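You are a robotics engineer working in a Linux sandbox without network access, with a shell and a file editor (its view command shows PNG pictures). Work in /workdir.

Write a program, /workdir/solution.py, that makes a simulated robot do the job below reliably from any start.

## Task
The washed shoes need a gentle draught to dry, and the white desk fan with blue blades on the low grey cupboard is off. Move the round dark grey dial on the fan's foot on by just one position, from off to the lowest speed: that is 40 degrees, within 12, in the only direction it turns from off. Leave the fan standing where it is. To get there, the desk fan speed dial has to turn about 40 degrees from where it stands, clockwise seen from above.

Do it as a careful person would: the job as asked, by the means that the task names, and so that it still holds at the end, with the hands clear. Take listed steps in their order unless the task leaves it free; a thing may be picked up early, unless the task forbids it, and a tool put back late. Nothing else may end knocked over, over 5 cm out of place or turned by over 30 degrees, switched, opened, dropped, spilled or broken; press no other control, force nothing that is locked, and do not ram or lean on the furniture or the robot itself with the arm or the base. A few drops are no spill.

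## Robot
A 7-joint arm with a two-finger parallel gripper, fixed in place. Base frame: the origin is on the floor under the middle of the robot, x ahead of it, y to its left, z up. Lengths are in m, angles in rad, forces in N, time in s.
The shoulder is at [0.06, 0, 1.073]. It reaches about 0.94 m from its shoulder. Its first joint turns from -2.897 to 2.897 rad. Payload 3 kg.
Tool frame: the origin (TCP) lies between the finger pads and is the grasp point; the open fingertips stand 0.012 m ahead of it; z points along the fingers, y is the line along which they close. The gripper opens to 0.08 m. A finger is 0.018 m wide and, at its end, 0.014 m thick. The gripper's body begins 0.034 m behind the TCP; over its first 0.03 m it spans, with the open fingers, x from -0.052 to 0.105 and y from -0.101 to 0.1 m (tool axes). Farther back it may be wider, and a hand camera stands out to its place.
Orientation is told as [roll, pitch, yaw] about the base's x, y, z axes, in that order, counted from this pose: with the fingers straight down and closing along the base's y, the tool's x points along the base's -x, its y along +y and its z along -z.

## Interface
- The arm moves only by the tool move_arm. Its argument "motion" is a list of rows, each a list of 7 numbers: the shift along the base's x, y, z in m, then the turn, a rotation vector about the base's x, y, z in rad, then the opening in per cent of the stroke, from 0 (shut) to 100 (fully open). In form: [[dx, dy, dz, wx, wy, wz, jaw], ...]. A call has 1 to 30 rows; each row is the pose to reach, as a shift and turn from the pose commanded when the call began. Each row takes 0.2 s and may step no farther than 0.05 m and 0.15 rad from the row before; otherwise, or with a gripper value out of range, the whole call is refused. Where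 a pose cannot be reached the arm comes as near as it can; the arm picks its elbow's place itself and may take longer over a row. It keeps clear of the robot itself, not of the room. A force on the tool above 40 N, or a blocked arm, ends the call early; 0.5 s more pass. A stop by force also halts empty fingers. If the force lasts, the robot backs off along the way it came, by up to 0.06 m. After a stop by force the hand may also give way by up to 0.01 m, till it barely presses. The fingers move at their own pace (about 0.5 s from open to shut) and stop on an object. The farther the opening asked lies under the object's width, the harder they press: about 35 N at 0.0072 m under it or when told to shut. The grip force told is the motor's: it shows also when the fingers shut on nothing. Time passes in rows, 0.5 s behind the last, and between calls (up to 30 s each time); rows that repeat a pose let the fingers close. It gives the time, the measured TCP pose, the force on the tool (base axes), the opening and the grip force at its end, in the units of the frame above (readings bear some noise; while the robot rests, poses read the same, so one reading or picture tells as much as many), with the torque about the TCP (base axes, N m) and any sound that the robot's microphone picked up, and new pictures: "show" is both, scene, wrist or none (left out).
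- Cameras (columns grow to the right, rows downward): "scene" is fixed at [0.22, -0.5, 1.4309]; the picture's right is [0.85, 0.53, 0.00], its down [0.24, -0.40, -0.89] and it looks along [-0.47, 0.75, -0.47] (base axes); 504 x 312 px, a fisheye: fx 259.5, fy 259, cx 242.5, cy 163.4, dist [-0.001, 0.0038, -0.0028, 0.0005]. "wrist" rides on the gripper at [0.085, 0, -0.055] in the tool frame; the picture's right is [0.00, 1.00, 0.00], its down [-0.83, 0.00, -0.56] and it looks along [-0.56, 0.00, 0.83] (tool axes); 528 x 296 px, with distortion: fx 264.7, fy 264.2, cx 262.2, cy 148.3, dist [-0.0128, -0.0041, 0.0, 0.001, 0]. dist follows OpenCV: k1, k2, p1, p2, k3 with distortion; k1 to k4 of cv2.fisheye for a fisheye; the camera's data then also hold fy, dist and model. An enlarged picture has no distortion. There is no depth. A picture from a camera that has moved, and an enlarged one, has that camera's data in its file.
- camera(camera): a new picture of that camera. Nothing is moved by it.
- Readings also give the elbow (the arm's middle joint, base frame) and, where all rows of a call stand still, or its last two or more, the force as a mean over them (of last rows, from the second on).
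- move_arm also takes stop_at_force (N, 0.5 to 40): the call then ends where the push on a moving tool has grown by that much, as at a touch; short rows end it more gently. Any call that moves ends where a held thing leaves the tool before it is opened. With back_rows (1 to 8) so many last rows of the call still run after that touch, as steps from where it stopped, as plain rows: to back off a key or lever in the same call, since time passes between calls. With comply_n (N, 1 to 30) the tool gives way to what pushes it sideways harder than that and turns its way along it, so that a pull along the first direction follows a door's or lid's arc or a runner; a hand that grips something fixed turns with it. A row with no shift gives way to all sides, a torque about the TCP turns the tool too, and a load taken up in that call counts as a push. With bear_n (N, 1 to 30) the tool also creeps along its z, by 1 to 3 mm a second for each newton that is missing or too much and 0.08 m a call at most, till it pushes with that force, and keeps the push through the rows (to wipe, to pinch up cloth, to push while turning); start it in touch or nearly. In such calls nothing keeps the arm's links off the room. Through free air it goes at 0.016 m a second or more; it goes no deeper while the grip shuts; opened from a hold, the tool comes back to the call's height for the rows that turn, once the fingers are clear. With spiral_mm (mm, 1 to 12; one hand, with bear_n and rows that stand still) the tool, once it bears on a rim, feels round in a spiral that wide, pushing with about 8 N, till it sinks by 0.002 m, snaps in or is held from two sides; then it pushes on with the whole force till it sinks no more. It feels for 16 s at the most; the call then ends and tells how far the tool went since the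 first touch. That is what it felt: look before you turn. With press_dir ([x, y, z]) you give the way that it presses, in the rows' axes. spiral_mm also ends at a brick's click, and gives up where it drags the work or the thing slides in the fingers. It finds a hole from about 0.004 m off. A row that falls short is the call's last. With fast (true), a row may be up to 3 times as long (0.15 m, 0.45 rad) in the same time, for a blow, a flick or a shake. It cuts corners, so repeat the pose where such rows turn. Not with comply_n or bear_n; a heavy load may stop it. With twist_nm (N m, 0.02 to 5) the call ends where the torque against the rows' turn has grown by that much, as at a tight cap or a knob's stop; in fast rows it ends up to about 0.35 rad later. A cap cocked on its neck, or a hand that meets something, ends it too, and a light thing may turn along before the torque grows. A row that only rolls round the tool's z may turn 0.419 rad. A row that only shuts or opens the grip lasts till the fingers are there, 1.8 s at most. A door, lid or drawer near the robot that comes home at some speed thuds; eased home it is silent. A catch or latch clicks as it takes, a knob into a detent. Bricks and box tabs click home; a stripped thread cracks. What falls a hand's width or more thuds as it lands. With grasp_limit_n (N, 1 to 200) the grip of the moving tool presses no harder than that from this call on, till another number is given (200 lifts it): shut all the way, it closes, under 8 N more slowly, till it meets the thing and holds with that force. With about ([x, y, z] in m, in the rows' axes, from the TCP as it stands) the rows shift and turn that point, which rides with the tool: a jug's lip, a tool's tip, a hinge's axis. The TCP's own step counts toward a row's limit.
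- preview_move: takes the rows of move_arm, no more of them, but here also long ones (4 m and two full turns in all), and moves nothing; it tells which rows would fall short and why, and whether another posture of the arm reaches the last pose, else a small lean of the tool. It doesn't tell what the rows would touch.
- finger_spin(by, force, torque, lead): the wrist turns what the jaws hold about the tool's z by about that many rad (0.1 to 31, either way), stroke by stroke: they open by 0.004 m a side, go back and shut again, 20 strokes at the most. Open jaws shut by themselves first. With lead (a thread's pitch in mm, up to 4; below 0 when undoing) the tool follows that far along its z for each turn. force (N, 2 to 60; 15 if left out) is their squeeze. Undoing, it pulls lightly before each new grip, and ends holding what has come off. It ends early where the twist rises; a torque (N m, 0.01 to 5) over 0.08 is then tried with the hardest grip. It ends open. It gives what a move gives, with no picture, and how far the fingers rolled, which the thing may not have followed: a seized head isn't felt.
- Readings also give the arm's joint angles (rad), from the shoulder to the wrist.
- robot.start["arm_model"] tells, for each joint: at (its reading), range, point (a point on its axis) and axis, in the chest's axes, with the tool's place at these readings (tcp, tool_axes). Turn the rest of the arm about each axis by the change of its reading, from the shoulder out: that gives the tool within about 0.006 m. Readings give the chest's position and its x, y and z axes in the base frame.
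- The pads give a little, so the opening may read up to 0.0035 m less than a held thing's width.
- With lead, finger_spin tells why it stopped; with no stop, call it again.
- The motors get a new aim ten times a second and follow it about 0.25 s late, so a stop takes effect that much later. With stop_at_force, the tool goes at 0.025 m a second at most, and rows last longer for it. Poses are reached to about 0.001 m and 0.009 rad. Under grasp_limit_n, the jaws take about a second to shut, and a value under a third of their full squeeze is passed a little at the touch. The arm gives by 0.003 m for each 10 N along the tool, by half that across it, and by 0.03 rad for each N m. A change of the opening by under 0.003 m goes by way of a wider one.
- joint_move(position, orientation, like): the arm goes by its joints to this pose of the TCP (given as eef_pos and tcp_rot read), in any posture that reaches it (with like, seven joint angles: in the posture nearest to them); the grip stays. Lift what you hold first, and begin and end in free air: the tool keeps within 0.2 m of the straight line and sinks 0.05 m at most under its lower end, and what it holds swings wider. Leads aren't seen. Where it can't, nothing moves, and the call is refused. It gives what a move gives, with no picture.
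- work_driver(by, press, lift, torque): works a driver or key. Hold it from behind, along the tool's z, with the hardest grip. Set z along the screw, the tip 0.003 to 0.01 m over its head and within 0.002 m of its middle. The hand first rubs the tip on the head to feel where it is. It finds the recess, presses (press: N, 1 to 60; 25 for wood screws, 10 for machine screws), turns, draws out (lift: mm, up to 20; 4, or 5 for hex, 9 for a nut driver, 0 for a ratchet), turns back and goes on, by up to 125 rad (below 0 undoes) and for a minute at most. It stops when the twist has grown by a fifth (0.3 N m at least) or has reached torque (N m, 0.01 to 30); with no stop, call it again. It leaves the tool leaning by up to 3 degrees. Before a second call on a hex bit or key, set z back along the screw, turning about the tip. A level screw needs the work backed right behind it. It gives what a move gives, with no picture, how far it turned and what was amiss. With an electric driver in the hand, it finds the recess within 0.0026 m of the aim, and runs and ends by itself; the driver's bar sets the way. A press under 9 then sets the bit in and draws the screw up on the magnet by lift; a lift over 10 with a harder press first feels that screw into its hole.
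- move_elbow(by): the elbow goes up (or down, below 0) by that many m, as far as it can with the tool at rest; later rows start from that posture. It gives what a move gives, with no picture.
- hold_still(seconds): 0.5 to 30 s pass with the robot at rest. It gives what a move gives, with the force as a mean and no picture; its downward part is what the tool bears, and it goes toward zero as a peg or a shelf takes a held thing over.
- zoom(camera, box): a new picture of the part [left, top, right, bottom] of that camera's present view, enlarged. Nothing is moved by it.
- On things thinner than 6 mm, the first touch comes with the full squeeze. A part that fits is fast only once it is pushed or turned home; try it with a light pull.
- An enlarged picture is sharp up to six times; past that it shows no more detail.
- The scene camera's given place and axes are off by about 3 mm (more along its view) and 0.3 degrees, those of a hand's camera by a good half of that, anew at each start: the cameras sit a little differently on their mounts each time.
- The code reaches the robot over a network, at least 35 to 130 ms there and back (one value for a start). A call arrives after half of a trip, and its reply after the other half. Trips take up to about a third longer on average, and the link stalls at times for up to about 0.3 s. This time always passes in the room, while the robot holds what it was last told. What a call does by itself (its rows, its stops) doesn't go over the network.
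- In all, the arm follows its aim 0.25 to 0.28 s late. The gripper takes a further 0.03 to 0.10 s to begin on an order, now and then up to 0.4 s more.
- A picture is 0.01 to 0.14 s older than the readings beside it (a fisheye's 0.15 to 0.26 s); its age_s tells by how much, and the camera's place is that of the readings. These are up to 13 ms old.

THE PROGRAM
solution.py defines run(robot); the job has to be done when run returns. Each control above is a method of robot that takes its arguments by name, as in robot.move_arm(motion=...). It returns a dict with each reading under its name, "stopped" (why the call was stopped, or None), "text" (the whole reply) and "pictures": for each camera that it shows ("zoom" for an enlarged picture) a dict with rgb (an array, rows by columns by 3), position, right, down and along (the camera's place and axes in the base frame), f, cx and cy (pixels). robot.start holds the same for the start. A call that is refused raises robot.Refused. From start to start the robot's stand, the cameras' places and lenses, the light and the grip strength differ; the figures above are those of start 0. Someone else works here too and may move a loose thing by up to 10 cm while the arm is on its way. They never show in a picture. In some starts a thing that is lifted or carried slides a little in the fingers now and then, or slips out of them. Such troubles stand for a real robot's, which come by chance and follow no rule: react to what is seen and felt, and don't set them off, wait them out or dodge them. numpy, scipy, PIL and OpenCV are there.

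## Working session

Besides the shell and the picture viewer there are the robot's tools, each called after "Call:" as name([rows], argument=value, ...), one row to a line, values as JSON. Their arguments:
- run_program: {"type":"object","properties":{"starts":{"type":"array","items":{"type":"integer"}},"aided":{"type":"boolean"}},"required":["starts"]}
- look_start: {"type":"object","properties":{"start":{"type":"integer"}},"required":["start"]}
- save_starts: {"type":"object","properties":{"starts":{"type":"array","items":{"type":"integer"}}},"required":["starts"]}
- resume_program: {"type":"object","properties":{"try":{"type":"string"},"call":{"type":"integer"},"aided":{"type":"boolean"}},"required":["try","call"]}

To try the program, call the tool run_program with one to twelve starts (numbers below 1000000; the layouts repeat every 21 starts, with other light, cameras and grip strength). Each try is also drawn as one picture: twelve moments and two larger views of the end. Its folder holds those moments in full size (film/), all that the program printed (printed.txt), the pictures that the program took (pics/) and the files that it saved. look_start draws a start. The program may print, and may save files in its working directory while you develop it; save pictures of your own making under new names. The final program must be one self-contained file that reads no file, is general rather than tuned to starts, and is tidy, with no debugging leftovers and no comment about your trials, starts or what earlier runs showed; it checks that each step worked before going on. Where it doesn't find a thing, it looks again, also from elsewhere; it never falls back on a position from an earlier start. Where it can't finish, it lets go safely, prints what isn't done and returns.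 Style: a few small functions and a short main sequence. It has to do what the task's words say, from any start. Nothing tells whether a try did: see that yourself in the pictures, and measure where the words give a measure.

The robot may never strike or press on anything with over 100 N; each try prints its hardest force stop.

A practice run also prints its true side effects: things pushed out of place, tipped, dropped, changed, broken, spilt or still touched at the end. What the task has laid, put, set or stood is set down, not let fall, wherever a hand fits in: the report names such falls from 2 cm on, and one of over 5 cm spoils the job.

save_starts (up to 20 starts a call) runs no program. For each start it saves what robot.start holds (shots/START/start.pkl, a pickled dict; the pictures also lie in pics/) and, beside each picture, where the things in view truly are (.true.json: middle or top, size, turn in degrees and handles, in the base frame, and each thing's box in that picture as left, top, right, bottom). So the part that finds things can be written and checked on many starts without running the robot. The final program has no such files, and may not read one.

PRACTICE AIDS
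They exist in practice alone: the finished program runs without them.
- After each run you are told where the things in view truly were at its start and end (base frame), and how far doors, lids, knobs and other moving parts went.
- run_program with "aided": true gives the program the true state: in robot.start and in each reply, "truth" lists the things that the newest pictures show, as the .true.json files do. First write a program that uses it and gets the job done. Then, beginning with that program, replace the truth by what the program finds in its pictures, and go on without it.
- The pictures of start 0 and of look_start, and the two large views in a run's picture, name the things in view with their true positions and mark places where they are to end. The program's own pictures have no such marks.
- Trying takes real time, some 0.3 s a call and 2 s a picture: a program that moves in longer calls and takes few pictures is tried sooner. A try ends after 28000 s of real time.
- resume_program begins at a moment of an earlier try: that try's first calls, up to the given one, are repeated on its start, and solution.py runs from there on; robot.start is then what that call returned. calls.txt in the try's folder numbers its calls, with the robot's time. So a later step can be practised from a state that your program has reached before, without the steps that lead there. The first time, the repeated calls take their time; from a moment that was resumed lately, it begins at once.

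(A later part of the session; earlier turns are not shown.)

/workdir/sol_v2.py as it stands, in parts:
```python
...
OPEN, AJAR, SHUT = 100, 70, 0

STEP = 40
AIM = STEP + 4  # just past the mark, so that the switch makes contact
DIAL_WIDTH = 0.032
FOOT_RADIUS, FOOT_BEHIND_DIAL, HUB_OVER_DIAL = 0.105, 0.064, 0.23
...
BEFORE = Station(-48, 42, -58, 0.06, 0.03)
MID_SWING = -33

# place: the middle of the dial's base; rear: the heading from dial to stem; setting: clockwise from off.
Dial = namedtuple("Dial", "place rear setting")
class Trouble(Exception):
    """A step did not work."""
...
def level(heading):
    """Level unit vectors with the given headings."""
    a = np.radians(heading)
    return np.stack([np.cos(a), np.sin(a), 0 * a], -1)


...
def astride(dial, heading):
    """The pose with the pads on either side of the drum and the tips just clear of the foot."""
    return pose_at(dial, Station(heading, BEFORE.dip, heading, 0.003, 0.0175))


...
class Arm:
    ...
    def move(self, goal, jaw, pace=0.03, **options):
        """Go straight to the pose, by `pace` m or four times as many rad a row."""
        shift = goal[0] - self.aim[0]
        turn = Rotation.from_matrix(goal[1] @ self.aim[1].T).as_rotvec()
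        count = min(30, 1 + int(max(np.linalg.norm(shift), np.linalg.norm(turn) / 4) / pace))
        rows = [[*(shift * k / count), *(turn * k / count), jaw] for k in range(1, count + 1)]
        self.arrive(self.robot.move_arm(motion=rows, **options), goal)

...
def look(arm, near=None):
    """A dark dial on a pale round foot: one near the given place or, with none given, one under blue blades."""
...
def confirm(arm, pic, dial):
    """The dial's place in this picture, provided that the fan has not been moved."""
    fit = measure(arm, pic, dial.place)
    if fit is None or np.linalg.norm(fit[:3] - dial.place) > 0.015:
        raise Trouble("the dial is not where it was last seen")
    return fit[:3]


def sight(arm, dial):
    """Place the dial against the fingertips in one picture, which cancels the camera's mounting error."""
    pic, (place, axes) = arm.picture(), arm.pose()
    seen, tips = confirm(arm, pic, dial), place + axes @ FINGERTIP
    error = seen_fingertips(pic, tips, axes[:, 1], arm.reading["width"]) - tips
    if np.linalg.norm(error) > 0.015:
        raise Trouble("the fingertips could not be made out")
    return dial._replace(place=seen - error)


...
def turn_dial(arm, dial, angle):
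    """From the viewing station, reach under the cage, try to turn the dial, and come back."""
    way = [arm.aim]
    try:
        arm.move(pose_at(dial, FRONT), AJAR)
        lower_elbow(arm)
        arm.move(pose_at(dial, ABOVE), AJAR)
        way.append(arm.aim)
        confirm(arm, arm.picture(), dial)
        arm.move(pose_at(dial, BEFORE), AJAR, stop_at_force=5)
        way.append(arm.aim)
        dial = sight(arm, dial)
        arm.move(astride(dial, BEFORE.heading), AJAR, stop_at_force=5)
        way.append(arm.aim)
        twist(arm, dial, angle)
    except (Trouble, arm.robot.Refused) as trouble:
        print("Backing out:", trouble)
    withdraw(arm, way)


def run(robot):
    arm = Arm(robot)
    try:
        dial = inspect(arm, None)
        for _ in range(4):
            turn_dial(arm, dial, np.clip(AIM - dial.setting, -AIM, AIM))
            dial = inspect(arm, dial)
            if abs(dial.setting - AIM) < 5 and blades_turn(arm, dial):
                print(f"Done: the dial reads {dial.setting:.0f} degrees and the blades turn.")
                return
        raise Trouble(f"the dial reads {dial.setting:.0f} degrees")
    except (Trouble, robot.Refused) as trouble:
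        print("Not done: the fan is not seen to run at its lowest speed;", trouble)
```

Call:
run_program(starts=[1,4,7,0,10,2,3,13,5,16,19,6], aided=true)

```text
start 1: the program ran to its end; ended at 51 s after 42 calls; force stops 0; side effects: none; picture: runs/011_start1/film.png
truly, at the start (base frame, m): desk fan speed dial middle [0.657, 0.333, 0.847], turned to 0.0 degrees (shut 0.0, open 120.0)
truly, at the end (base frame, m): desk fan speed dial middle [0.657, 0.333, 0.847], turned to 44.4 degrees (shut 0.0, open 120.0); desk fan vanes middle [0.647, 0.36, 1.065], turned to 20463.2 degrees (shut 0.0, open 180.0); desk fan middle [0.633, 0.399, 0.999], turned 20.0 degrees; desk fan plug middle [0.865, 0.391, 0.97], turned -45.0 degrees; washing up bowl middle [0.897, 0.09, 0.875], turned -45.0 degrees; left supply cupboard door middle [0.487, 0.201, 0.64], turned to 0.0 degrees (shut 0.0, open 108.0); desk fan cord middle [0.828, 0.377, 0.843]
truly, parts that move: desk fan speed dial turns from 0 (shut) to 120 (open) degrees: 0 at the start, 0 to 44.5 on the way, 44.4 at the end; desk fan vanes turns from 0 (shut) to 180 (open) degrees: -0 at the start, -0 to 20463.2 on the way, 20463.2 at the end; left supply cupboard door turns from 0 (shut) to 108 (open) degrees: 0 at the start, 0 to 0 on the way, 0 at the end
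mode above
Backing out: injected
Done: the dial reads 44 degrees and the blades turn.

start 4: the program ran to its end; ended at 56 s after 45 calls; force stops 0; side effects: none; picture: runs/011_start4/film.png
truly, at the start (base frame, m): desk fan speed dial middle [0.657, 0.333, 0.847], turned to 0.0 degrees (shut 0.0, open 120.0)
truly, at the end (base frame, m): desk fan speed dial middle [0.657, 0.333, 0.847], turned to 43.5 degrees (shut 0.0, open 120.0); desk fan vanes middle [0.647, 0.36, 1.065], turned to 18313.8 degrees (shut 0.0, open 180.0); desk fan middle [0.633, 0.399, 0.999], turned 20.0 degrees; desk fan plug middle [0.865, 0.391, 0.97], turned -45.0 degrees; washing up bowl middle [0.897, 0.09, 0.875], turned -45.0 degrees; desk fan cord middle [0.828, 0.377, 0.843]; left supply cupboard door middle [0.487, 0.201, 0.64], turned to 0.0 degrees (shut 0.0, open 108.0)
truly, parts that move: desk fan speed dial turns from 0 (shut) to 120 (open) degrees: 0 at the start, 0 to 43.7 on the way, 43.5 at the end; desk fan vanes turns from 0 (shut) to 180 (open) degrees: -0 at the start, -0 to 18313.8 on the way, 18313.8 at the end; left supply cupboard door turns from 0 (shut) to 108 (open) degrees: 0 at the start, 0 to 0 on the way, 0 at the end
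mode before
Backing out: injected
Done: the dial reads 44 degrees and the blades turn.

start 7: the program ran to its end; ended at 62 s after 48 calls; force stops 0; side effects: none; picture: runs/011_start7/film.png
truly, at the start (base frame, m): desk fan speed dial middle [0.657, 0.333, 0.847], turned to 0.0 degrees (shut 0.0, open 120.0); desk fan vanes middle [0.648, 0.36, 1.065], turned to -0.0 degrees (shut 0.0, open 180.0)
truly, at the end (base frame, m): desk fan speed dial middle [0.657, 0.333, 0.847], turned to 42.5 degrees (shut 0.0, open 120.0); desk fan vanes middle [0.647, 0.36, 1.065], turned to 18895.4 degrees (shut 0.0, open 180.0); desk fan middle [0.633, 0.399, 0.999], turned 20.0 degrees; desk fan plug middle [0.865, 0.391, 0.97], turned -45.0 degrees; left supply cupboard door middle [0.487, 0.201, 0.64], turned to 0.0 degrees (shut 0.0, open 108.0); washing up bowl middle [0.897, 0.091, 0.875], turned -45.0 degrees; desk fan cord middle [0.828, 0.377, 0.843]
truly, parts that move: desk fan speed dial turns from 0 (shut) to 120 (open) degrees: 0 at the start, 0 to 42.6 on the way, 42.5 at the end; desk fan vanes turns from 0 (shut) to 180 (open) degrees: -0 at the start, -0 to 18895.4 on the way, 18895.4 at the end; left supply cupboard door turns from 0 (shut) to 108 (open) degrees: 0 at the start, 0 to 0 on the way, 0 at the end
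mode short
Done: the dial reads 42 degrees and the blades turn.

start 0: the program ran to its end; ended at 64 s after 55 calls; force stops 0; side effects: none; picture: runs/011_start0/film.png
truly, at the start (base frame, m): desk fan speed dial middle [0.693, 0.439, 0.847], turned to 0.0 degrees (shut 0.0, open 120.0); desk fan vanes middle [0.683, 0.466, 1.065], turned to -0.0 degrees (shut 0.0, open 180.0); desk fan middle [0.669, 0.505, 0.999], turned 20.0 degrees
truly, at the end (base frame, m): desk fan speed dial middle [0.693, 0.439, 0.847], turned to 44.0 degrees (shut 0.0, open 120.0); desk fan vanes middle [0.683, 0.466, 1.065], turned to 22991.7 degrees (shut 0.0, open 180.0); desk fan middle [0.669, 0.505, 0.999], turned 20.0 degrees; desk fan plug middle [0.9, 0.497, 0.97], turned -45.0 degrees; washing up bowl middle [0.932, 0.197, 0.875], turned -45.0 degrees; desk fan cord middle [0.864, 0.483, 0.843]; left supply cupboard door middle [0.522, 0.308, 0.64], turned to 0.0 degrees (shut 0.0, open 108.0)
truly, parts that move: desk fan speed dial turns from 0 (shut) to 120 (open) degrees: 0 at the start, 0 to 44 on the way, 44 at the end; desk fan vanes turns from 0 (shut) to 180 (open) degrees: -0 at the start, -0 to 22991.7 on the way, 22991.7 at the end; left supply cupboard door turns from 0 (shut) to 108 (open) degrees: 0 at the start, 0 to 0 on the way, 0 at the end
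mode just
Done: the dial reads 44 degrees and the blades turn.

start 10: the program ran to its end; ended at 69 s after 48 calls; force stops 0; side effects: none; picture: runs/011_start10/film.png
truly, at the start (base frame, m): desk fan speed dial middle [0.657, 0.333, 0.847], turned to 0.0 degrees (shut 0.0, open 120.0); desk fan vanes middle [0.648, 0.36, 1.065], turned to -0.0 degrees (shut 0.0, open 180.0); desk fan middle [0.633, 0.399, 0.999], turned 20.0 degrees
truly, at the end (base frame, m): desk fan speed dial middle [0.657, 0.333, 0.847], turned to 42.6 degrees (shut 0.0, open 120.0); desk fan vanes middle [0.647, 0.36, 1.065], turned to 89871.7 degrees (shut 0.0, open 180.0); desk fan middle [0.633, 0.399, 0.999], turned 20.0 degrees; desk fan plug middle [0.865, 0.391, 0.97], turned -45.0 degrees; washing up bowl middle [0.897, 0.09, 0.875], turned -45.0 degrees; left supply cupboard door middle [0.487, 0.201, 0.64], turned to 0.0 degrees (shut 0.0, open 108.0); desk fan cord middle [0.828, 0.377, 0.843]
truly, parts that move: desk fan speed dial turns from 0 (shut) to 120 (open) degrees: 0 at the start, 0 to 60.6 on the way, 42.6 at the end; desk fan vanes turns from 0 (shut) to 180 (open) degrees: -0 at the start, -0 to 89871.7 on the way, 89871.7 at the end; left supply cupboard door turns from 0 (shut) to 108 (open) degrees: 0 at the start, 0 to 0 on the way, 0 at the end
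mode over
Done: the dial reads 43 degrees and the blades turn.

start 2: the program ran to its end; ended at 60 s after 45 calls; force stops 1, the hardest at 40 N; side effects: none; picture: runs/011_start2/film.png
truly, at the start (base frame, m): desk fan speed dial middle [0.693, 0.368, 0.847], turned to 0.0 degrees (shut 0.0, open 120.0)
truly, at the end (base frame, m): desk fan speed dial middle [0.693, 0.369, 0.847], turned to 43.6 degrees (shut 0.0, open 120.0); desk fan vanes middle [0.683, 0.396, 1.065], turned to 19350.6 degrees (shut 0.0, open 180.0); desk fan middle [0.669, 0.435, 0.999], turned 20.0 degrees; desk fan plug middle [0.9, 0.426, 0.97], turned -45.0 degrees; washing up bowl middle [0.932, 0.126, 0.875], turned -45.0 degrees; left supply cupboard door middle [0.522, 0.237, 0.64], turned to 0.0 degrees (shut 0.0, open 108.0); desk fan cord middle [0.864, 0.412, 0.843]
truly, parts that move: desk fan speed dial turns from 0 (shut) to 120 (open) degrees: 0 at the start, 0 to 43.6 on the way, 43.6 at the end; desk fan vanes turns from 0 (shut) to 180 (open) degrees: -0 at the start, -0 to 19350.6 on the way, 19350.6 at the end; left supply cupboard door turns from 0 (shut) to 108 (open) degrees: 0 at the start, 0 to 0 on the way, 0 at the end
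mode low
20 move_arm ['stops so far: 1, the hardest at 40 N', 'stopped in row 3: the force on the tool passed its limit at 40 N (the readings are from after the stop); the commanded pose is now the measu']
Backing out: stopped in row 3: the force on the tool passed its limit at 40 N (the readings are from after the stop); the commanded pose is now the measured one
21 move_arm ['stops so far: 1, the hardest at 40 N']
22 move_arm ['stops so far: 1, the hardest at 40 N']
23 move_arm ['stops so far: 1, the hardest at 40 N']
26 move_arm ['stops so far: 1, the hardest at 40 N']
27 move_arm ['stops so far: 1, the hardest at 40 N']
30 move_arm ['stops so far: 1, the hardest at 40 N']
33 move_arm ['stops so far: 1, the hardest at 40 N']
34 move_arm ['stops so far: 1, the hardest at 40 N']
35 move_arm ['mean force: [-0.09, 0.1, -0.27]', 'stops so far: 1, the hardest at 40 N']
36 move_arm ['stops so far: 1, the hardest at 40 N']
37 move_arm ['mean force: [-0.03, -0.39, 0.24]', 'stops so far: 1, the hardest at 40 N']
38 move_arm ['stops so far: 1, the hardest at 40 N']
39 move_arm ['stops so far: 1, the hardest at 40 N']
40 move_arm ['stops so far: 1, the hardest at 40 N']
41 move_arm ['stops so far: 1, the hardest at 40 N']
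Done: the dial reads 44 degrees and the blades turn.

start 3: the program ran to its end; ended at 42 s after 32 calls; force stops 0; side effects: none; picture: runs/011_start3/film.png
truly, at the start (base frame, m): desk fan speed dial middle [0.693, 0.439, 0.847], turned to 0.0 degrees (shut 0.0, open 120.0)
truly, at the end (base frame, m): desk fan speed dial middle [0.691, 0.438, 0.847], turned to 44.2 degrees (shut 0.0, open 120.0); desk fan vanes middle [0.682, 0.465, 1.065], turned to 20817.2 degrees (shut 0.0, open 180.0); desk fan middle [0.668, 0.505, 0.999], turned 19.0 degrees; desk fan plug middle [0.9, 0.497, 0.97], turned -45.0 degrees; washing up bowl middle [0.932, 0.196, 0.875], turned -45.0 degrees; left supply cupboard door middle [0.522, 0.307, 0.64], turned to 0.0 degrees (shut 0.0, open 108.0); desk fan cord middle [0.863, 0.482, 0.843]
truly, parts that move: desk fan speed dial turns from 0 (shut) to 120 (open) degrees: 0 at the start, 0 to 44.2 on the way, 44.2 at the end; desk fan vanes turns from 0 (shut) to 180 (open) degrees: -0 at the start, -0 to 20817.2 on the way, 20817.2 at the end; left supply cupboard door turns from 0 (shut) to 108 (open) degrees: 0 at the start, 0 to 0 on the way, 0 at the end
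mode side
Done: the dial reads 45 degrees and the blades turn.

start 13: the program ran to its end; ended at 53 s after 40 calls; force stops 0; side effects: none; picture: runs/011_start13/film.png
truly, at the start (base frame, m): desk fan speed dial middle [0.693, 0.369, 0.847], turned to 0.0 degrees (shut 0.0, open 120.0); desk fan vanes middle [0.683, 0.395, 1.065], turned to -0.0 degrees (shut 0.0, open 180.0); desk fan middle [0.669, 0.434, 0.999], turned 20.0 degrees
truly, at the end (base frame, m): desk fan speed dial middle [0.693, 0.369, 0.847], turned to 43.4 degrees (shut 0.0, open 120.0); desk fan vanes middle [0.683, 0.395, 1.065], turned to 41720.0 degrees (shut 0.0, open 180.0); desk fan middle [0.669, 0.434, 0.999], turned 20.0 degrees; desk fan plug middle [0.9, 0.426, 0.97], turned -45.0 degrees; washing up bowl middle [0.932, 0.126, 0.875], turned -45.0 degrees; left supply cupboard door middle [0.522, 0.237, 0.64], turned to 0.0 degrees (shut 0.0, open 108.0); desk fan cord middle [0.864, 0.412, 0.843]
truly, parts that move: desk fan speed dial turns from 0 (shut) to 120 (open) degrees: 0 at the start, 0 to 43.4 on the way, 43.4 at the end; desk fan vanes turns from 0 (shut) to 180 (open) degrees: -0 at the start, -0 to 41720 on the way, 41720 at the end; left supply cupboard door turns from 0 (shut) to 108 (open) degrees: 0 at the start, 0 to 0 on the way, 0 at the end
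mode lost
Done: the dial reads 43 degrees and the blades turn.

start 5: the program ran to its end; ended at 46 s after 18 calls; force stops 0; side effects: none; picture: runs/011_start5/film.png
truly, at the start (base frame, m): desk fan speed dial middle [0.693, 0.369, 0.847], turned to 0.0 degrees (shut 0.0, open 120.0)
truly, at the end (base frame, m): desk fan speed dial middle [0.693, 0.369, 0.847], turned to 0.0 degrees (shut 0.0, open 120.0)
truly, parts that move: desk fan speed dial turns from 0 (shut) to 120 (open) degrees: 0 at the start, 0 to 0 on the way, 0 at the end; desk fan vanes turns from 0 (shut) to 180 (open) degrees: -0 at the start, -0 to -0 on the way, -0 at the end
mode none
Not done: the fan is not seen to run at its lowest speed; the fan's dial is nowhere to be seen

start 16: the program ran to its end; ended at 43 s after 35 calls; force stops 0; side effects: none; picture: runs/011_start16/film.png
truly, at the start (base frame, m): desk fan speed dial middle [0.693, 0.369, 0.847], turned to 0.0 degrees (shut 0.0, open 120.0); desk fan vanes middle [0.683, 0.395, 1.065], turned to -0.0 degrees (shut 0.0, open 180.0); desk fan middle [0.669, 0.434, 0.999], turned 20.0 degrees
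truly, at the end (base frame, m): desk fan speed dial middle [0.692, 0.369, 0.847], turned to 43.4 degrees (shut 0.0, open 120.0); desk fan vanes middle [0.683, 0.395, 1.065], turned to 20134.5 degrees (shut 0.0, open 180.0); desk fan middle [0.669, 0.434, 0.999], turned 20.0 degrees; desk fan plug middle [0.9, 0.426, 0.97], turned -45.0 degrees; washing up bowl middle [0.932, 0.126, 0.875], turned -45.0 degrees; left supply cupboard door middle [0.522, 0.237, 0.64], turned to 0.0 degrees (shut 0.0, open 108.0); desk fan cord middle [0.864, 0.412, 0.843]
truly, parts that move: desk fan speed dial turns from 0 (shut) to 120 (open) degrees: 0 at the start, 0 to 43.5 on the way, 43.4 at the end; desk fan vanes turns from 0 (shut) to 180 (open) degrees: -0 at the start, -0 to 20134.5 on the way, 20134.5 at the end; left supply cupboard door turns from 0 (shut) to 108 (open) degrees: 0 at the start, 0 to 0 on the way, 0 at the end
mode off
Done: the dial reads 43 degrees and the blades turn.

start 19: the program ran to its end; ended at 40 s after 33 calls; force stops 0; side effects: none; picture: runs/011_start19/film.png
truly, at the start (base frame, m): desk fan speed dial middle [0.693, 0.368, 0.847], turned to 0.0 degrees (shut 0.0, open 120.0)
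truly, at the end (base frame, m): desk fan speed dial middle [0.692, 0.368, 0.847], turned to 43.8 degrees (shut 0.0, open 120.0); desk fan vanes middle [0.683, 0.395, 1.065], turned to 20665.5 degrees (shut 0.0, open 180.0); desk fan middle [0.669, 0.434, 0.999], turned 20.0 degrees; desk fan plug middle [0.9, 0.426, 0.97], turned -45.0 degrees; washing up bowl middle [0.932, 0.126, 0.875], turned -45.0 degrees; left supply cupboard door middle [0.522, 0.237, 0.64], turned to 0.0 degrees (shut 0.0, open 108.0); desk fan cord middle [0.864, 0.412, 0.843]
truly, parts that move: desk fan speed dial turns from 0 (shut) to 120 (open) degrees: 0 at the start, 0 to 43.8 on the way, 43.8 at the end; desk fan vanes turns from 0 (shut) to 180 (open) degrees: -0 at the start, -0 to 20665.5 on the way, 20665.5 at the end; left supply cupboard door turns from 0 (shut) to 108 (open) degrees: 0 at the start, 0 to 0 on the way, 0 at the end
mode off2
Done: the dial reads 44 degrees and the blades turn.

start 6: the program ran to its end; ended at 44 s after 36 calls; force stops 0; side effects: none; picture: runs/011_start6/film.png
truly, at the start (base frame, m): desk fan speed dial middle [0.693, 0.439, 0.847], turned to 0.0 degrees (shut 0.0, open 120.0)
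truly, at the end (base frame, m): desk fan speed dial middle [0.693, 0.439, 0.847], turned to 42.7 degrees (shut 0.0, open 120.0); desk fan vanes middle [0.683, 0.466, 1.065], turned to 21348.2 degrees (shut 0.0, open 180.0); desk fan middle [0.669, 0.505, 0.999], turned 20.0 degrees; desk fan plug middle [0.9, 0.497, 0.97], turned -45.0 degrees; washing up bowl middle [0.932, 0.196, 0.875], turned -45.0 degrees; left supply cupboard door middle [0.522, 0.307, 0.64], turned to 0.0 degrees (shut 0.0, open 108.0); desk fan cord middle [0.864, 0.483, 0.843]
truly, parts that move: desk fan speed dial turns from 0 (shut) to 120 (open) degrees: 0 at the start, 0 to 42.7 on the way, 42.7 at the end; desk fan vanes turns from 0 (shut) to 180 (open) degrees: -0 at the start, -0 to 21348.2 on the way, 21348.2 at the end; left supply cupboard door turns from 0 (shut) to 108 (open) degrees: 0 at the start, 0 to 0 on the way, 0 at the end
mode off3
Done: the dial reads 43 degrees and the blades turn.
```

```bash
cd /workdir && cp sol_v2.py solution.py
```

```text
(no output)
```

```bash
cd /workdir && python3 - <<'E'
import pickle,numpy as np
for n,k,p,r,q,F,M,w,g,ex in pickle.load(open('runs/011_start10/log.pkl','rb')):
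    print(n,k,p,np.degrees(r).round(1),q[4],F,M,w,g,[e for e in ex if 'mean' not in e and k!='move_elbow'])
import collections,glob
c=collections.Counter()
for f in glob.glob('runs/011_*/log.pkl'):
    for x in pickle.load(open(f,'rb')):
        for e in x[-1]: c[e[:28]]+=1
print([k for k in c if 'mean' not in k])
E
```

```text
1 move_arm [0.4131, 0.2545, 1.223] [ 0.  -0.1  0. ] 0.016 [0.5, 0.0, -0.4] [-0.06, 0.0, -0.02] 0.0802 0.0 []
2 joint_move [0.3663, 0.2572, 1.2225] [  0.1 -14.   40. ] -0.01 [0.1, -0.1, -0.2] [0.0, 0.01, -0.04] 0.0802 0.0 []
5 joint_move [0.5464, 0.1704, 1.034] [  0.1 -14.   55. ] 0.276 [-0.4, 0.1, -0.7] [0.0, 0.03, -0.02] 0.0802 0.0 []
8 move_arm [0.6536, 0.1706, 1.0196] [  0.1 -16.2  89.9] 0.288 [0.1, -0.4, 0.2] [0.01, 0.05, 0.03] 0.0558 0.1 []
9 move_elbow [0.6528, 0.1704, 1.0197] [  0.1 -16.   89.7] -0.103 [0.3, 0.0, -0.3] [-0.04, 0.03, -0.02] 0.0558 0.1 []
10 move_elbow [0.6528, 0.1707, 1.0198] [  0.1 -16.   89.7] -0.304 [0.0, -0.8, -0.6] [0.03, -0.01, 0.01] 0.0558 0.0 []
11 move_elbow [0.653, 0.1704, 1.0206] [  0.1 -16.   89.7] -0.478 [-0.3, -0.2, -0.5] [0.03, -0.03, -0.01] 0.0558 0.0 []
12 move_arm [0.5618, 0.2118, 0.9712] [ -0.1 -22.2  61.5] -0.386 [0.1, 0.1, 0.0] [-0.02, -0.03, 0.03] 0.0558 0.0 []
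15 move_arm [0.6172, 0.2833, 0.8707] [ -0.1 -48.   62. ] -0.538 [0.9, 0.2, -0.1] [0.01, -0.04, -0.02] 0.0558 0.0 []
18 move_arm [0.6552, 0.3291, 0.8535] [  0.  -48.   61.9] -0.492 [-0.1, 1.0, 0.2] [0.02, 0.02, -0.02] 0.0558 0.1 []
19 move_arm [0.6573, 0.3291, 0.8537] [  0.4 -48.  103.1] -0.581 [-0.6, -0.4, 0.5] [-0.03, 0.01, 0.02] 0.0558 0.1 []
20 move_arm [0.6575, 0.3292, 0.8539] [-1.000e-01 -4.800e+01  1.032e+02] -0.585 [3.4, 1.1, 0.0] [-0.02, 0.11, -0.01] 0.0311 17.1 []
21 move_arm [0.6545, 0.3299, 0.8539] [  0.2 -48.1  50.4] -0.316 [-1.7, 0.6, 3.3] [0.05, 0.03, -0.02] 0.0311 17.4 []
22 move_arm [0.6541, 0.3296, 0.8529] [  0.2 -48.1  49.9] -0.304 [-0.3, 1.0, -0.8] [-0.01, -0.07, -0.02] 0.0557 0.1 []
23 move_arm [0.6549, 0.3295, 0.8538] [ -0.3 -48.1  62.1] -0.55 [-0.6, 1.2, -0.2] [-0.02, 0.02, -0.01] 0.0557 0.0 []
24 move_arm [0.6169, 0.2834, 0.8705] [ -0.2 -48.2  62. ] -0.597 [0.2, 0.7, -0.1] [0.01, 0.0, 0.0] 0.0557 0.1 ['heard: click']
25 move_arm [0.5604, 0.2128, 0.9697] [ -0.2 -22.   61.8] -0.476 [-0.8, -0.5, 0.2] [-0.02, -0.02, -0.01] 0.0557 0.1 []
26 move_arm [0.5449, 0.1706, 1.0339] [ -0.2 -14.2  54.9] -0.457 [-0.2, -0.1, -0.3] [0.07, -0.02, -0.02] 0.0557 0.0 []
29 move_arm [0.655, 0.1716, 1.0191] [ -0.1 -15.9  90.7] -0.524 [-0.6, -0.1, -0.1] [0.01, -0.01, 0.0] 0.0557 0.1 []
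30 move_arm [0.5627, 0.2112, 0.9696] [  0.  -22.2  62.2] -0.456 [0.2, 0.4, 0.1] [-0.02, 0.03, -0.02] 0.0557 0.1 []
33 move_arm [0.6161, 0.2828, 0.8699] [  0.2 -48.1  62.1] -0.606 [0.2, -0.1, 0.2] [0.02, 0.02, 0.01] 0.0557 0.0 []
36 move_arm [0.6544, 0.3289, 0.8524] [  0.1 -48.1  62.2] -0.562 [-0.8, -0.3, 0.0] [-0.01, 0.01, 0.0] 0.0557 0.1 []
37 move_arm [0.6546, 0.3293, 0.8531] [  0.  -47.9  68.6] -0.634 [0.0, -0.1, 0.0] [0.0, -0.02, 0.02] 0.0557 0.1 []
38 move_arm [0.6548, 0.3284, 0.8526] [  0.  -48.   68.5] -0.634 [-0.5, -0.2, 0.4] [0.0, 0.05, 0.0] 0.0311 17.5 []
39 move_arm [0.6563, 0.3282, 0.8527] [ -0.2 -48.   86.1] -0.691 [3.1, -0.2, -0.5] [0.0, -0.03, -0.03] 0.0311 17.9 []
40 move_arm [0.6554, 0.3281, 0.8526] [ -0.2 -48.   86.1] -0.691 [-0.9, -0.4, -0.1] [0.01, 0.01, 0.02] 0.0562 0.1 []
41 move_arm [0.6548, 0.3286, 0.8528] [  0.3 -48.1  62.4] -0.628 [-0.6, -0.7, -0.8] [-0.01, 0.01, 0.02] 0.0562 0.0 []
42 move_arm [0.617, 0.2831, 0.8695] [  0.2 -48.1  61.9] -0.663 [0.1, -0.2, -0.3] [0.04, -0.03, 0.04] 0.0562 0.0 []
43 move_arm [0.5618, 0.2114, 0.9698] [ -0.3 -22.   62.5] -0.506 [-1.2, 0.1, 0.1] [0.0, 0.01, -0.01] 0.0562 0.0 []
44 move_arm [0.5447, 0.1704, 1.0337] [  0.  -14.1  55. ] -0.483 [0.9, 0.5, -0.7] [0.05, -0.01, -0.01] 0.0562 0.1 []
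['heard: click', 'stops so far: 1, the hardest', 'stopped in row 3: the force ']
```

```bash
cd /workdir && python3 - <<'E'
import pickle,numpy as np,glob
for f in sorted(glob.glob('runs/011_*/log.pkl')):
    L=pickle.load(open(f,'rb'))
    print(f,[(x[0],round(np.degrees(x[3][2])),x[7]) for x in L if any('heard' in e for e in x[-1])])
E
grep -h heard runs/00*/printed.txt | cut -c1-330 | head -20; cat runs/011_start10/calls.txt | sed -n 18,30p; ls runs/011_start10/pics | tr '\n' ' '
```

```text
runs/011_start0/log.pkl []
runs/011_start1/log.pkl []
runs/011_start10/log.pkl [(24, 62, 0.0557)]
runs/011_start13/log.pkl []
runs/011_start16/log.pkl []
runs/011_start19/log.pkl []
runs/011_start2/log.pkl []
runs/011_start3/log.pkl []
runs/011_start4/log.pkl []
runs/011_start5/log.pkl []
runs/011_start6/log.pkl []
runs/011_start7/log.pkl []
18 23.7 s move_arm
19 26.9 s move_arm
20 29.2 s move_arm
21 33.9 s move_arm
22 34.9 s move_arm
23 36.1 s move_arm
24 37.5 s move_arm
25 39.5 s move_arm
26 40.9 s move_arm
27 41.0 s camera
28 41.1 s zoom
29 43.2 s move_arm
30 44.9 s move_arm
000_scene.json 000_scene.png 000_wrist.json 000_wrist.png 003_wrist.json 003_wrist.png 004_zoom.json 004_zoom.png 007_wrist.json 007_wrist.png 008_zoom.json 008_zoom.png 015_wrist.json 015_wrist.png 016_zoom.json 016_zoom.png 019_wrist.json 019_wrist.png 020_zoom.json 020_zoom.png 033_wrist.json 033_wrist.png 034_zoom.json 034_zoom.png 038_wrist.json 038_wrist.png 039_zoom.json 039_zoom.png 042_wrist.json 042_wrist.png 043_zoom.json 043_zoom.png 055_wrist.json 055_wrist.png 056_zoom.json 056_zoom.png 057_wrist.json 057_wrist.png 058_wrist.json 058_wrist.png 
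```

```bash
cd /workdir && cat > solution.py <<'E'
def run(robot):
    def now(tag,r):
        t=robot.camera(camera='wrist')['truth']
        t=t if isinstance(t,list) else sum(t.values(),[])
        print(tag,r['time'],[x['now'] for x in t if 'dial' in x['name']],[l for l in r['text'].split('\n') if 'heard' in l])
    now('held',robot.start)
    now('opened',robot.move_arm(motion=[[0,0,0,0,0,0,70]]))
    for s in (.5,.5,.5,.5,.5,1,2,10):now('still',robot.hold_still(seconds=s))
E
```

```text
(no output)
```

Call:
resume_program(try="011_start10", call=21, aided=true)

```text
start 10: the program ran to its end; ended at 57 s after 19 calls; force stops 0; side effects: none; picture: runs/012_start10/film.png
truly, at the start (base frame, m): desk fan speed dial middle [0.657, 0.333, 0.847], turned to 0.0 degrees (shut 0.0, open 120.0); desk fan vanes middle [0.648, 0.36, 1.065], turned to -0.0 degrees (shut 0.0, open 180.0); desk fan middle [0.633, 0.399, 0.999], turned 20.0 degrees
truly, at the end (base frame, m): desk fan speed dial middle [0.657, 0.333, 0.847], turned to 60.1 degrees (shut 0.0, open 120.0); desk fan middle [0.633, 0.399, 0.999], turned 20.0 degrees; desk fan cord middle [0.828, 0.377, 0.843]; desk fan vanes middle [0.647, 0.36, 1.065], turned to 59452.1 degrees (shut 0.0, open 180.0); desk fan plug middle [0.865, 0.391, 0.97], turned -45.0 degrees; left supply cupboard door middle [0.487, 0.201, 0.64], turned to 0.0 degrees (shut 0.0, open 108.0); washing up bowl middle [0.897, 0.09, 0.875], turned -45.0 degrees
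truly, parts that move: desk fan speed dial turns from 0 (shut) to 120 (open) degrees: 0 at the start, 0 to 60.6 on the way, 60.1 at the end; desk fan vanes turns from 0 (shut) to 180 (open) degrees: -0 at the start, -0 to 59452.1 on the way, 59452.1 at the end; left supply cupboard door turns from 0 (shut) to 108 (open) degrees: 0 at the start, 0 to 0 on the way, 0 at the end
held 33.9 [51.5] []
opened 35.4 [51.6] []
still 36.6 [60.5] []
still 37.8 [60.6] []
still 39.0 [60.5] []
still 40.1 [60.5] []
still 41.3 [60.5] []
still 43.0 [60.4] []
still 45.7 [60.3] []
still 56.4 [60.1] []
```

```bash
cd /workdir && cp solution.py probe.py && cp sol_v2.py solution.py; sed -n 16,26p runs/010_start105/calls.txt; python3 -c "
import pickle
for x in pickle.load(open('runs/011_start1/log.pkl','rb')):print(x[0],x[7],x[3][2])"
```

```text
16 17.7 s move_arm
17 17.8 s camera
18 17.9 s zoom
19 24.1 s move_arm
20 24.2 s camera
21 24.3 s zoom
22 27.6 s move_arm
23 30.4 s move_arm
24 32.6 s move_arm
25 36.4 s move_arm
26 37.4 s move_arm
1 0.0798 0.0
2 0.0798 0.003
5 0.0798 -0.349
7 0.0798 0.349
10 0.0798 0.953
13 0.0561 1.571
14 0.0561 1.567
15 0.0561 1.567
16 0.0561 1.567
17 0.0561 1.082
19 0.0561 1.088
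20 0.0561 0.953
23 0.0561 1.562
24 0.0561 1.07
27 0.0561 1.075
30 0.0561 1.073
31 0.0561 1.719
32 0.0309 1.716
33 0.0308 0.946
34 0.0559 0.953
35 0.0559 1.077
36 0.0559 1.073
37 0.0559 1.073
38 0.0559 0.951
```

```bash
cd /workdir && cat > solution.py <<'E'
import numpy as np
def run(robot):
    def now():
        t=robot.camera(camera='wrist')['truth']
        t=t if isinstance(t,list) else sum(t.values(),[])
        return [x['now'] for x in t if 'dial' in x['name']][0]
    h=103.5
    for d in (37,2.5,2,2,1.5,1,1,1,1,1,1,1,1):
        n=int(d/3)+1;a=np.radians(h)
        robot.move_arm(motion=[[0,0,0,0,0,-np.radians(d)*k/n,0] for k in range(1,n+1)],about=[.003*np.cos(a),.003*np.sin(a),0]);h-=d
        b=now();robot.move_arm(motion=[[0,0,0,0,0,0,70]]);r=robot.hold_still(seconds=12);c=now()
        print(b,'->',c,'click' in r['text'])
        if abs(c-b)>4 and c>50:break
        robot.move_arm(motion=[[0,0,0,0,0,0,0]])
E
```

```text
(no output)
```

Call:
resume_program(try="011_start10", call=20, aided=true)

```text
start 10: the program ran to its end; ended at 231 s after 71 calls; force stops 0; side effects: none; picture: runs/013_start10/film.png
truly, at the start (base frame, m): desk fan speed dial middle [0.657, 0.333, 0.847], turned to 0.0 degrees (shut 0.0, open 120.0); desk fan vanes middle [0.648, 0.36, 1.065], turned to -0.0 degrees (shut 0.0, open 180.0); desk fan middle [0.633, 0.399, 0.999], turned 20.0 degrees
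truly, at the end (base frame, m): desk fan speed dial middle [0.657, 0.333, 0.847], turned to 60.2 degrees (shut 0.0, open 120.0); desk fan middle [0.633, 0.399, 0.999], turned 20.0 degrees; desk fan cord middle [0.828, 0.377, 0.843]; desk fan vanes middle [0.647, 0.36, 1.065], turned to 416680.8 degrees (shut 0.0, open 180.0); desk fan plug middle [0.865, 0.391, 0.97], turned -45.0 degrees; left supply cupboard door middle [0.487, 0.201, 0.64], turned to 0.0 degrees (shut 0.0, open 108.0); washing up bowl middle [0.897, 0.09, 0.875], turned -45.0 degrees
truly, parts that move: desk fan speed dial turns from 0 (shut) to 120 (open) degrees: 0 at the start, 0 to 60.6 on the way, 60.2 at the end; desk fan vanes turns from 0 (shut) to 180 (open) degrees: -0 at the start, -0 to 416681 on the way, 416681 at the end; left supply cupboard door turns from 0 (shut) to 108 (open) degrees: 0 at the start, 0 to 0 on the way, 0 at the end
36.3 -> 36.3 False
38.7 -> 38.7 False
40.4 -> 40.4 False
42.3 -> 42.3 False
44.2 -> 44.1 False
45.1 -> 45.1 False
46.0 -> 46.0 False
46.9 -> 47.0 False
47.8 -> 48.0 False
49.0 -> 49.5 False
50.5 -> 51.1 False
52.2 -> 60.2 False
```

```bash
cd /workdir && cp solution.py probe2.py && cp sol_v2.py solution.py
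```

```text
(no output)
```

```bash
cd /workdir && cp sol_v2.py solution.py && python3 - <<'E'
s=open('solution.py').read()
def rep(a,b):
    global s
    assert s.count(a)==1,a
    s=s.replace(a,b)
rep("abs(dial.setting - AIM) < 5","abs(dial.setting - AIM) < 3")
rep("arm.move(astride(dial, BEFORE.heading), AJAR, stop_at_force=5)","arm.move(astride(dial, BEFORE.heading), AJAR, pace=0.0025, stop_at_force=5)")
rep("    if np.linalg.norm(error) > 0.015:\n","    if not np.linalg.norm(error) < 0.015:\n")
rep('''STEP = 40
AIM = STEP + 4  # just past the mark, so that the switch makes contact
''','''AIM = 44  # just past the first mark at 40, so that the switch makes contact
''')
rep('''        raise Trouble(f"the dial reads {dial.setting:.0f} degrees")''','''        raise Trouble(f"after four attempts the dial reads {dial.setting:.0f} degrees")''')
rep("MID_SWING = -33\n","MID_SWING = -33  # the hand's heading halfway through the turn\n")
open('solution.py','w').write(s)
E
cat > fuzz.py <<'E'
import solution as S,numpy as np,pickle,cv2,glob,traceback,warnings
from multiprocessing import Pool
class R:
    def __init__(s,pic):s.pic=pic
    def zoom(s,camera,box):
        p=s.pic;l,t,r,b=box;assert 0<=l<r<=528 and 0<=t<b<=296
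        k=min(528/(r-l),296/(b-t));c=np.array([l+r,t+b])/2
        M=np.array([[k,0,264-k*c[0]],[0,k,148-k*c[1]]])
        z=dict(p,rgb=cv2.warpAffine(p['rgb'],M,(528,296),flags=cv2.INTER_CUBIC,borderMode=cv2.BORDER_REPLICATE),f=p['f']*k,cx=p['cx']*k+M[0,2],cy=p['cy']*k+M[1,2])
        return {'pictures':{'zoom':z}}
class A:
    shoulder=np.array([.06,0,1.073])
    def __init__(s,p):s.robot=R(p)
    def picture(s):return s.robot.pic
def job(s):
    rng=np.random.default_rng(s);bad=fp=n=0;o=[]
    for x in pickle.load(open(f'runs/007_start{s}/data.pkl','rb')):
        T=np.array(x['truth']['pivot']);a=A(x['wrist'])
        if x['tag'] in('near','low'):
            for _ in range(12):
                p=T+rng.uniform(.025,.1)*S.level(rng.uniform(0,360));n+=1
                try:S.confirm(a,x['wrist'],S.Dial(p,110,0));fp+=1;o.append((x['tag'],(p-T).round(3)))
                except S.Trouble:pass
                except Exception:bad+=1;o.append(traceback.format_exc()[-300:])
        elif x['tag'] in('survey','side'):
            d=S.look(a)
            if d and np.linalg.norm(d.place-T)>.04:o.append(('look',d))
    return s,n,fp,bad,o
if __name__=='__main__':
    for r in Pool(4).map(job,(0,1,2,3,5,8,12,17)):print(r)
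E
OMP_NUM_THREADS=1 python3 fuzz.py
```

```text
(0, 24, 0, 0, [])
(1, 24, 0, 0, [])
(2, 24, 0, 0, [])
(3, 24, 0, 0, [])
(5, 24, 0, 0, [])
(8, 24, 0, 0, [])
(12, 24, 0, 0, [])
(17, 24, 0, 0, [])
```

```bash
cd /workdir && cp solution.py sol_v3.py && python3 -m pyflakes solution.py 2>/dev/null; awk 'length>120' solution.py; wc -l solution.py; sed -n 1,36p solution.py; sed -n '/- the arm/,$p' solution.py
```

```text
400 solution.py
"""Turn the desk fan's dial from off to the lowest speed.

The fan's cage overhangs the dial, so the hand reaches in at a slant, pinches
the dial's drum and swings round the dial's upright axis. Angles are in degrees.
"""
from collections import namedtuple

import cv2
import numpy as np
from scipy.ndimage import map_coordinates
from scipy.optimize import least_squares
from scipy.spatial.transform import Rotation

UP = np.array([0.0, 0.0, 1.0])
FINGERS_DOWN = np.diag([-1.0, 1.0, -1.0])
FINGERTIP = np.array([0.009, 0.0, 0.012])  # the tips' edge on the camera's side, in tool axes
PAD_THICKNESS = 0.010
OPEN, AJAR, SHUT = 100, 70, 0

AIM = 44  # just past the first mark at 40, so that the switch makes contact
DIAL_WIDTH = 0.032
FOOT_RADIUS, FOOT_BEHIND_DIAL, HUB_OVER_DIAL = 0.105, 0.064, 0.23

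# Poses of the hand about the dial. Headings count from the line from dial to stem.
Station = namedtuple("Station", "heading dip bearing back rise")
VIEW = Station(-55, 76, -55, 0.20, 0.20)
FRONT = Station(-20, 74, -20, 0.16, 0.18)
ABOVE = Station(-48, 68, -58, 0.15, 0.13)
BEFORE = Station(-48, 42, -58, 0.06, 0.03)
MID_SWING = -33  # the hand's heading halfway through the turn

# place: the middle of the dial's base; rear: the heading from dial to stem; setting: clockwise from off.
Dial = namedtuple("Dial", "place rear setting")


class Trouble(Exception):
# ---------------------------------------------------------------- the arm

class Arm:
    """Moves the tool to poses in the base frame and checks that it got there."""

    def __init__(self, robot):
        self.robot, self.reading = robot, robot.start
        self.shoulder = np.add(robot.start["chest position"], robot.start["arm_model"]["point"][0])
        self.aim = self.pose()

    def pose(self):
        turn = Rotation.from_euler("xyz", self.reading["tcp_rot"])
        return np.array(self.reading["eef_pos"]), turn.as_matrix() @ FINGERS_DOWN

    def picture(self):
        return self.robot.camera(camera="wrist")["pictures"]["wrist"]

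    def move(self, goal, jaw, pace=0.03, **options):
        """Go straight to the pose, by `pace` m or four times as many rad a row."""
        shift = goal[0] - self.aim[0]
        turn = Rotation.from_matrix(goal[1] @ self.aim[1].T).as_rotvec()
        count = min(30, 1 + int(max(np.linalg.norm(shift), np.linalg.norm(turn) / 4) / pace))
        rows = [[*(shift * k / count), *(turn * k / count), jaw] for k in range(1, count + 1)]
        self.arrive(self.robot.move_arm(motion=rows, **options), goal)

    def travel(self, goal, posture):
        """Go through free air into a posture whose first joint counts from the goal's bearing."""
        angles = Rotation.from_matrix(goal[1] @ FINGERS_DOWN).as_euler("xyz")
        like = [np.radians(heading_of(goal[0] - self.shoulder)) + posture[0], *posture[1:]]
        self.arrive(self.robot.joint_move(position=list(goal[0]), orientation=list(angles), like=like), goal)

    def arrive(self, reading, goal):
        self.reading, self.aim = reading, goal
        place, axes = self.pose()
        short = np.linalg.norm(place - goal[0]) > 0.008 or Rotation.from_matrix(axes @ goal[1].T).magnitude() > 0.04
        if reading["stopped"] or short:
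            self.aim = place, axes
            raise Trouble(reading["stopped"] or "the hand fell short of its pose")


# ---------------------------------------------------------------- looking

def measure(arm, pic, place):
    """Fit the dial's shape to an enlarged view of `place`. Gives None if no dial is there."""
    middle, size = project(pic, place + 0.012 * UP), pic["rgb"].shape[1::-1]
    half = max(25, 0.04 * scale_at(pic, place))
    box = np.clip([middle - half, middle + half], 0, size).astype(int)
    if (box[1] - box[0]).min() < half:
        return None
    share, fit = fit_dial(arm.robot.zoom(camera="wrist", box=box.ravel().tolist())["pictures"]["zoom"], place)
    return fit if share > 0.6 else None


def look(arm, near=None):
    """A dark dial on a pale round foot: one near the given place or, with none given, one under blue blades."""
    pic = arm.picture()
    centre, radius = (arm.shoulder, 1.2) if near is None else (near, 0.15)
    for spot in dark_spots(pic):
        if np.linalg.norm(spot - centre) > radius or fit_foot(pic, spot, slack=0.012)[0] < 0.65:
            continue
        if near is None and blade_patch(pic, spot).mean() < 0.003:
            continue
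        fit = measure(arm, pic, spot)
        if fit is not None:
            contrast, rear = fit_foot(pic, fit[:3])
            if contrast > 0.65:
                return Dial(fit[:3], rear, (rear - fit[3] + 30) % 180 - 30)
    return None


def search(arm):
    """Raise the hand and look about, ever farther to either side, till the dial is seen."""
    place, axes = arm.aim
    centre = arm.shoulder + 0.15 * UP
    arm.move((np.r_[place[:2], centre[2]], axes), OPEN)
    first = heading_of(place - centre)
    for dip, bearings in ((76, range(-80, 81, 20)), (68, range(-70, 71, 20))):
        for bearing in sorted(bearings, key=lambda b: abs(b - first)):
            try:
                arm.travel((centre + 0.4 * level(bearing), tool_axes(bearing, dip)), (0, -0.65, 0, 2.35, 0, 1.2, 0))
            except arm.robot.Refused:
                continue
            dial = look(arm)
            if dial:
                return dial
    raise Trouble("the fan's dial is nowhere to be seen")


def inspect(arm, dial):
    """Read the dial from the viewing station, searching for it anew if it has gone."""
    for _ in range(4):
        dial = dial or search(arm)
        if np.linalg.norm(arm.aim[0] - pose_at(dial, VIEW)[0]) > 0.03:
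            arm.travel(pose_at(dial, VIEW), (-0.55, 0.1, 0.5, 2.1, 0.15, 0.7, -0.7))
        dial = look(arm, dial.place) or look(arm, dial.place)
        if dial and np.linalg.norm(arm.aim[0] - pose_at(dial, VIEW)[0]) < 0.05:
            return dial
    raise Trouble("the dial could not be read from close by")


def blades_turn(arm, dial):
    """Whether the blue blades change their place from picture to picture."""
    first = blade_patch(arm.picture(), dial.place)
    later = (blade_patch(arm.picture(), dial.place) for _ in range(6))
    return any((first ^ patch).sum() > max(20, 0.4 * (first | patch).sum()) for patch in later)


def confirm(arm, pic, dial):
    """The dial's place in this picture, provided that the fan has not been moved."""
    fit = measure(arm, pic, dial.place)
    if fit is None or np.linalg.norm(fit[:3] - dial.place) > 0.015:
        raise Trouble("the dial is not where it was last seen")
    return fit[:3]


def sight(arm, dial):
    """Place the dial against the fingertips in one picture, which cancels the camera's mounting error."""
    pic, (place, axes) = arm.picture(), arm.pose()
    seen, tips = confirm(arm, pic, dial), place + axes @ FINGERTIP
    error = seen_fingertips(pic, tips, axes[:, 1], arm.reading["width"]) - tips
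    if not np.linalg.norm(error) < 0.015:
        raise Trouble("the fingertips could not be made out")
    return dial._replace(place=seen - error)


# ---------------------------------------------------------------- turning

def lower_elbow(arm):
    """Roll the forearm till the bulge at its wrist end faces away from the fan's cage."""
    for _ in range(10):
        if arm.reading["joint angles"][4] < -0.42:
            return
        arm.reading = arm.robot.move_elbow(by=-0.02)
    raise Trouble("the forearm would not clear the fan's cage")


def twist(arm, dial, angle):
    """With the fingers astride the dial, pinch it and turn it clockwise by the angle."""
    first, last = astride(dial, MID_SWING + angle / 2), astride(dial, MID_SWING - angle / 2)
    arm.move(first, AJAR, pace=0.015, stop_at_force=5)
    arm.move(first, SHUT, grasp_limit_n=20)
    if arm.reading["gripper_force"] < 8:
        arm.reading = arm.robot.hold_still(seconds=1)
    if abs(arm.reading["width"] - DIAL_WIDTH) > 0.005:
        raise Trouble("the fingers did not close on the dial")
    arm.move(last, SHUT, pace=0.012, stop_at_force=15, twist_nm=0.5)


def withdraw(arm, way):
    """Let go, then back out through the poses by which the hand came in."""
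    for _ in range(3):
        if arm.reading["width"] > DIAL_WIDTH + 0.015:
            break
        arm.move(arm.aim, AJAR)
    else:
        raise Trouble("the fingers did not open")
    for pose in reversed(way):
        arm.move(pose, AJAR, pace=0.02)


def turn_dial(arm, dial, angle):
    """From the viewing station, reach under the cage, try to turn the dial, and come back."""
    way = [arm.aim]
    try:
        arm.move(pose_at(dial, FRONT), AJAR)
        lower_elbow(arm)
        arm.move(pose_at(dial, ABOVE), AJAR)
        way.append(arm.aim)
        confirm(arm, arm.picture(), dial)
        arm.move(pose_at(dial, BEFORE), AJAR, stop_at_force=5)
        way.append(arm.aim)
        dial = sight(arm, dial)
        arm.move(astride(dial, BEFORE.heading), AJAR, pace=0.0025, stop_at_force=5)
        way.append(arm.aim)
        twist(arm, dial, angle)
    except (Trouble, arm.robot.Refused) as trouble:
        print("Backing out:", trouble)
    withdraw(arm, way)


def run(robot):
    arm = Arm(robot)
    try:
        dial = inspect(arm, None)
        for _ in range(4):
            turn_dial(arm, dial, np.clip(AIM - dial.setting, -AIM, AIM))
            dial = inspect(arm, dial)
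            if abs(dial.setting - AIM) < 3 and blades_turn(arm, dial):
                print(f"Done: the dial reads {dial.setting:.0f} degrees and the blades turn.")
                return
        raise Trouble(f"after four attempts the dial reads {dial.setting:.0f} degrees")
    except (Trouble, robot.Refused) as trouble:
        print("Not done: the fan is not seen to run at its lowest speed;", trouble)
```

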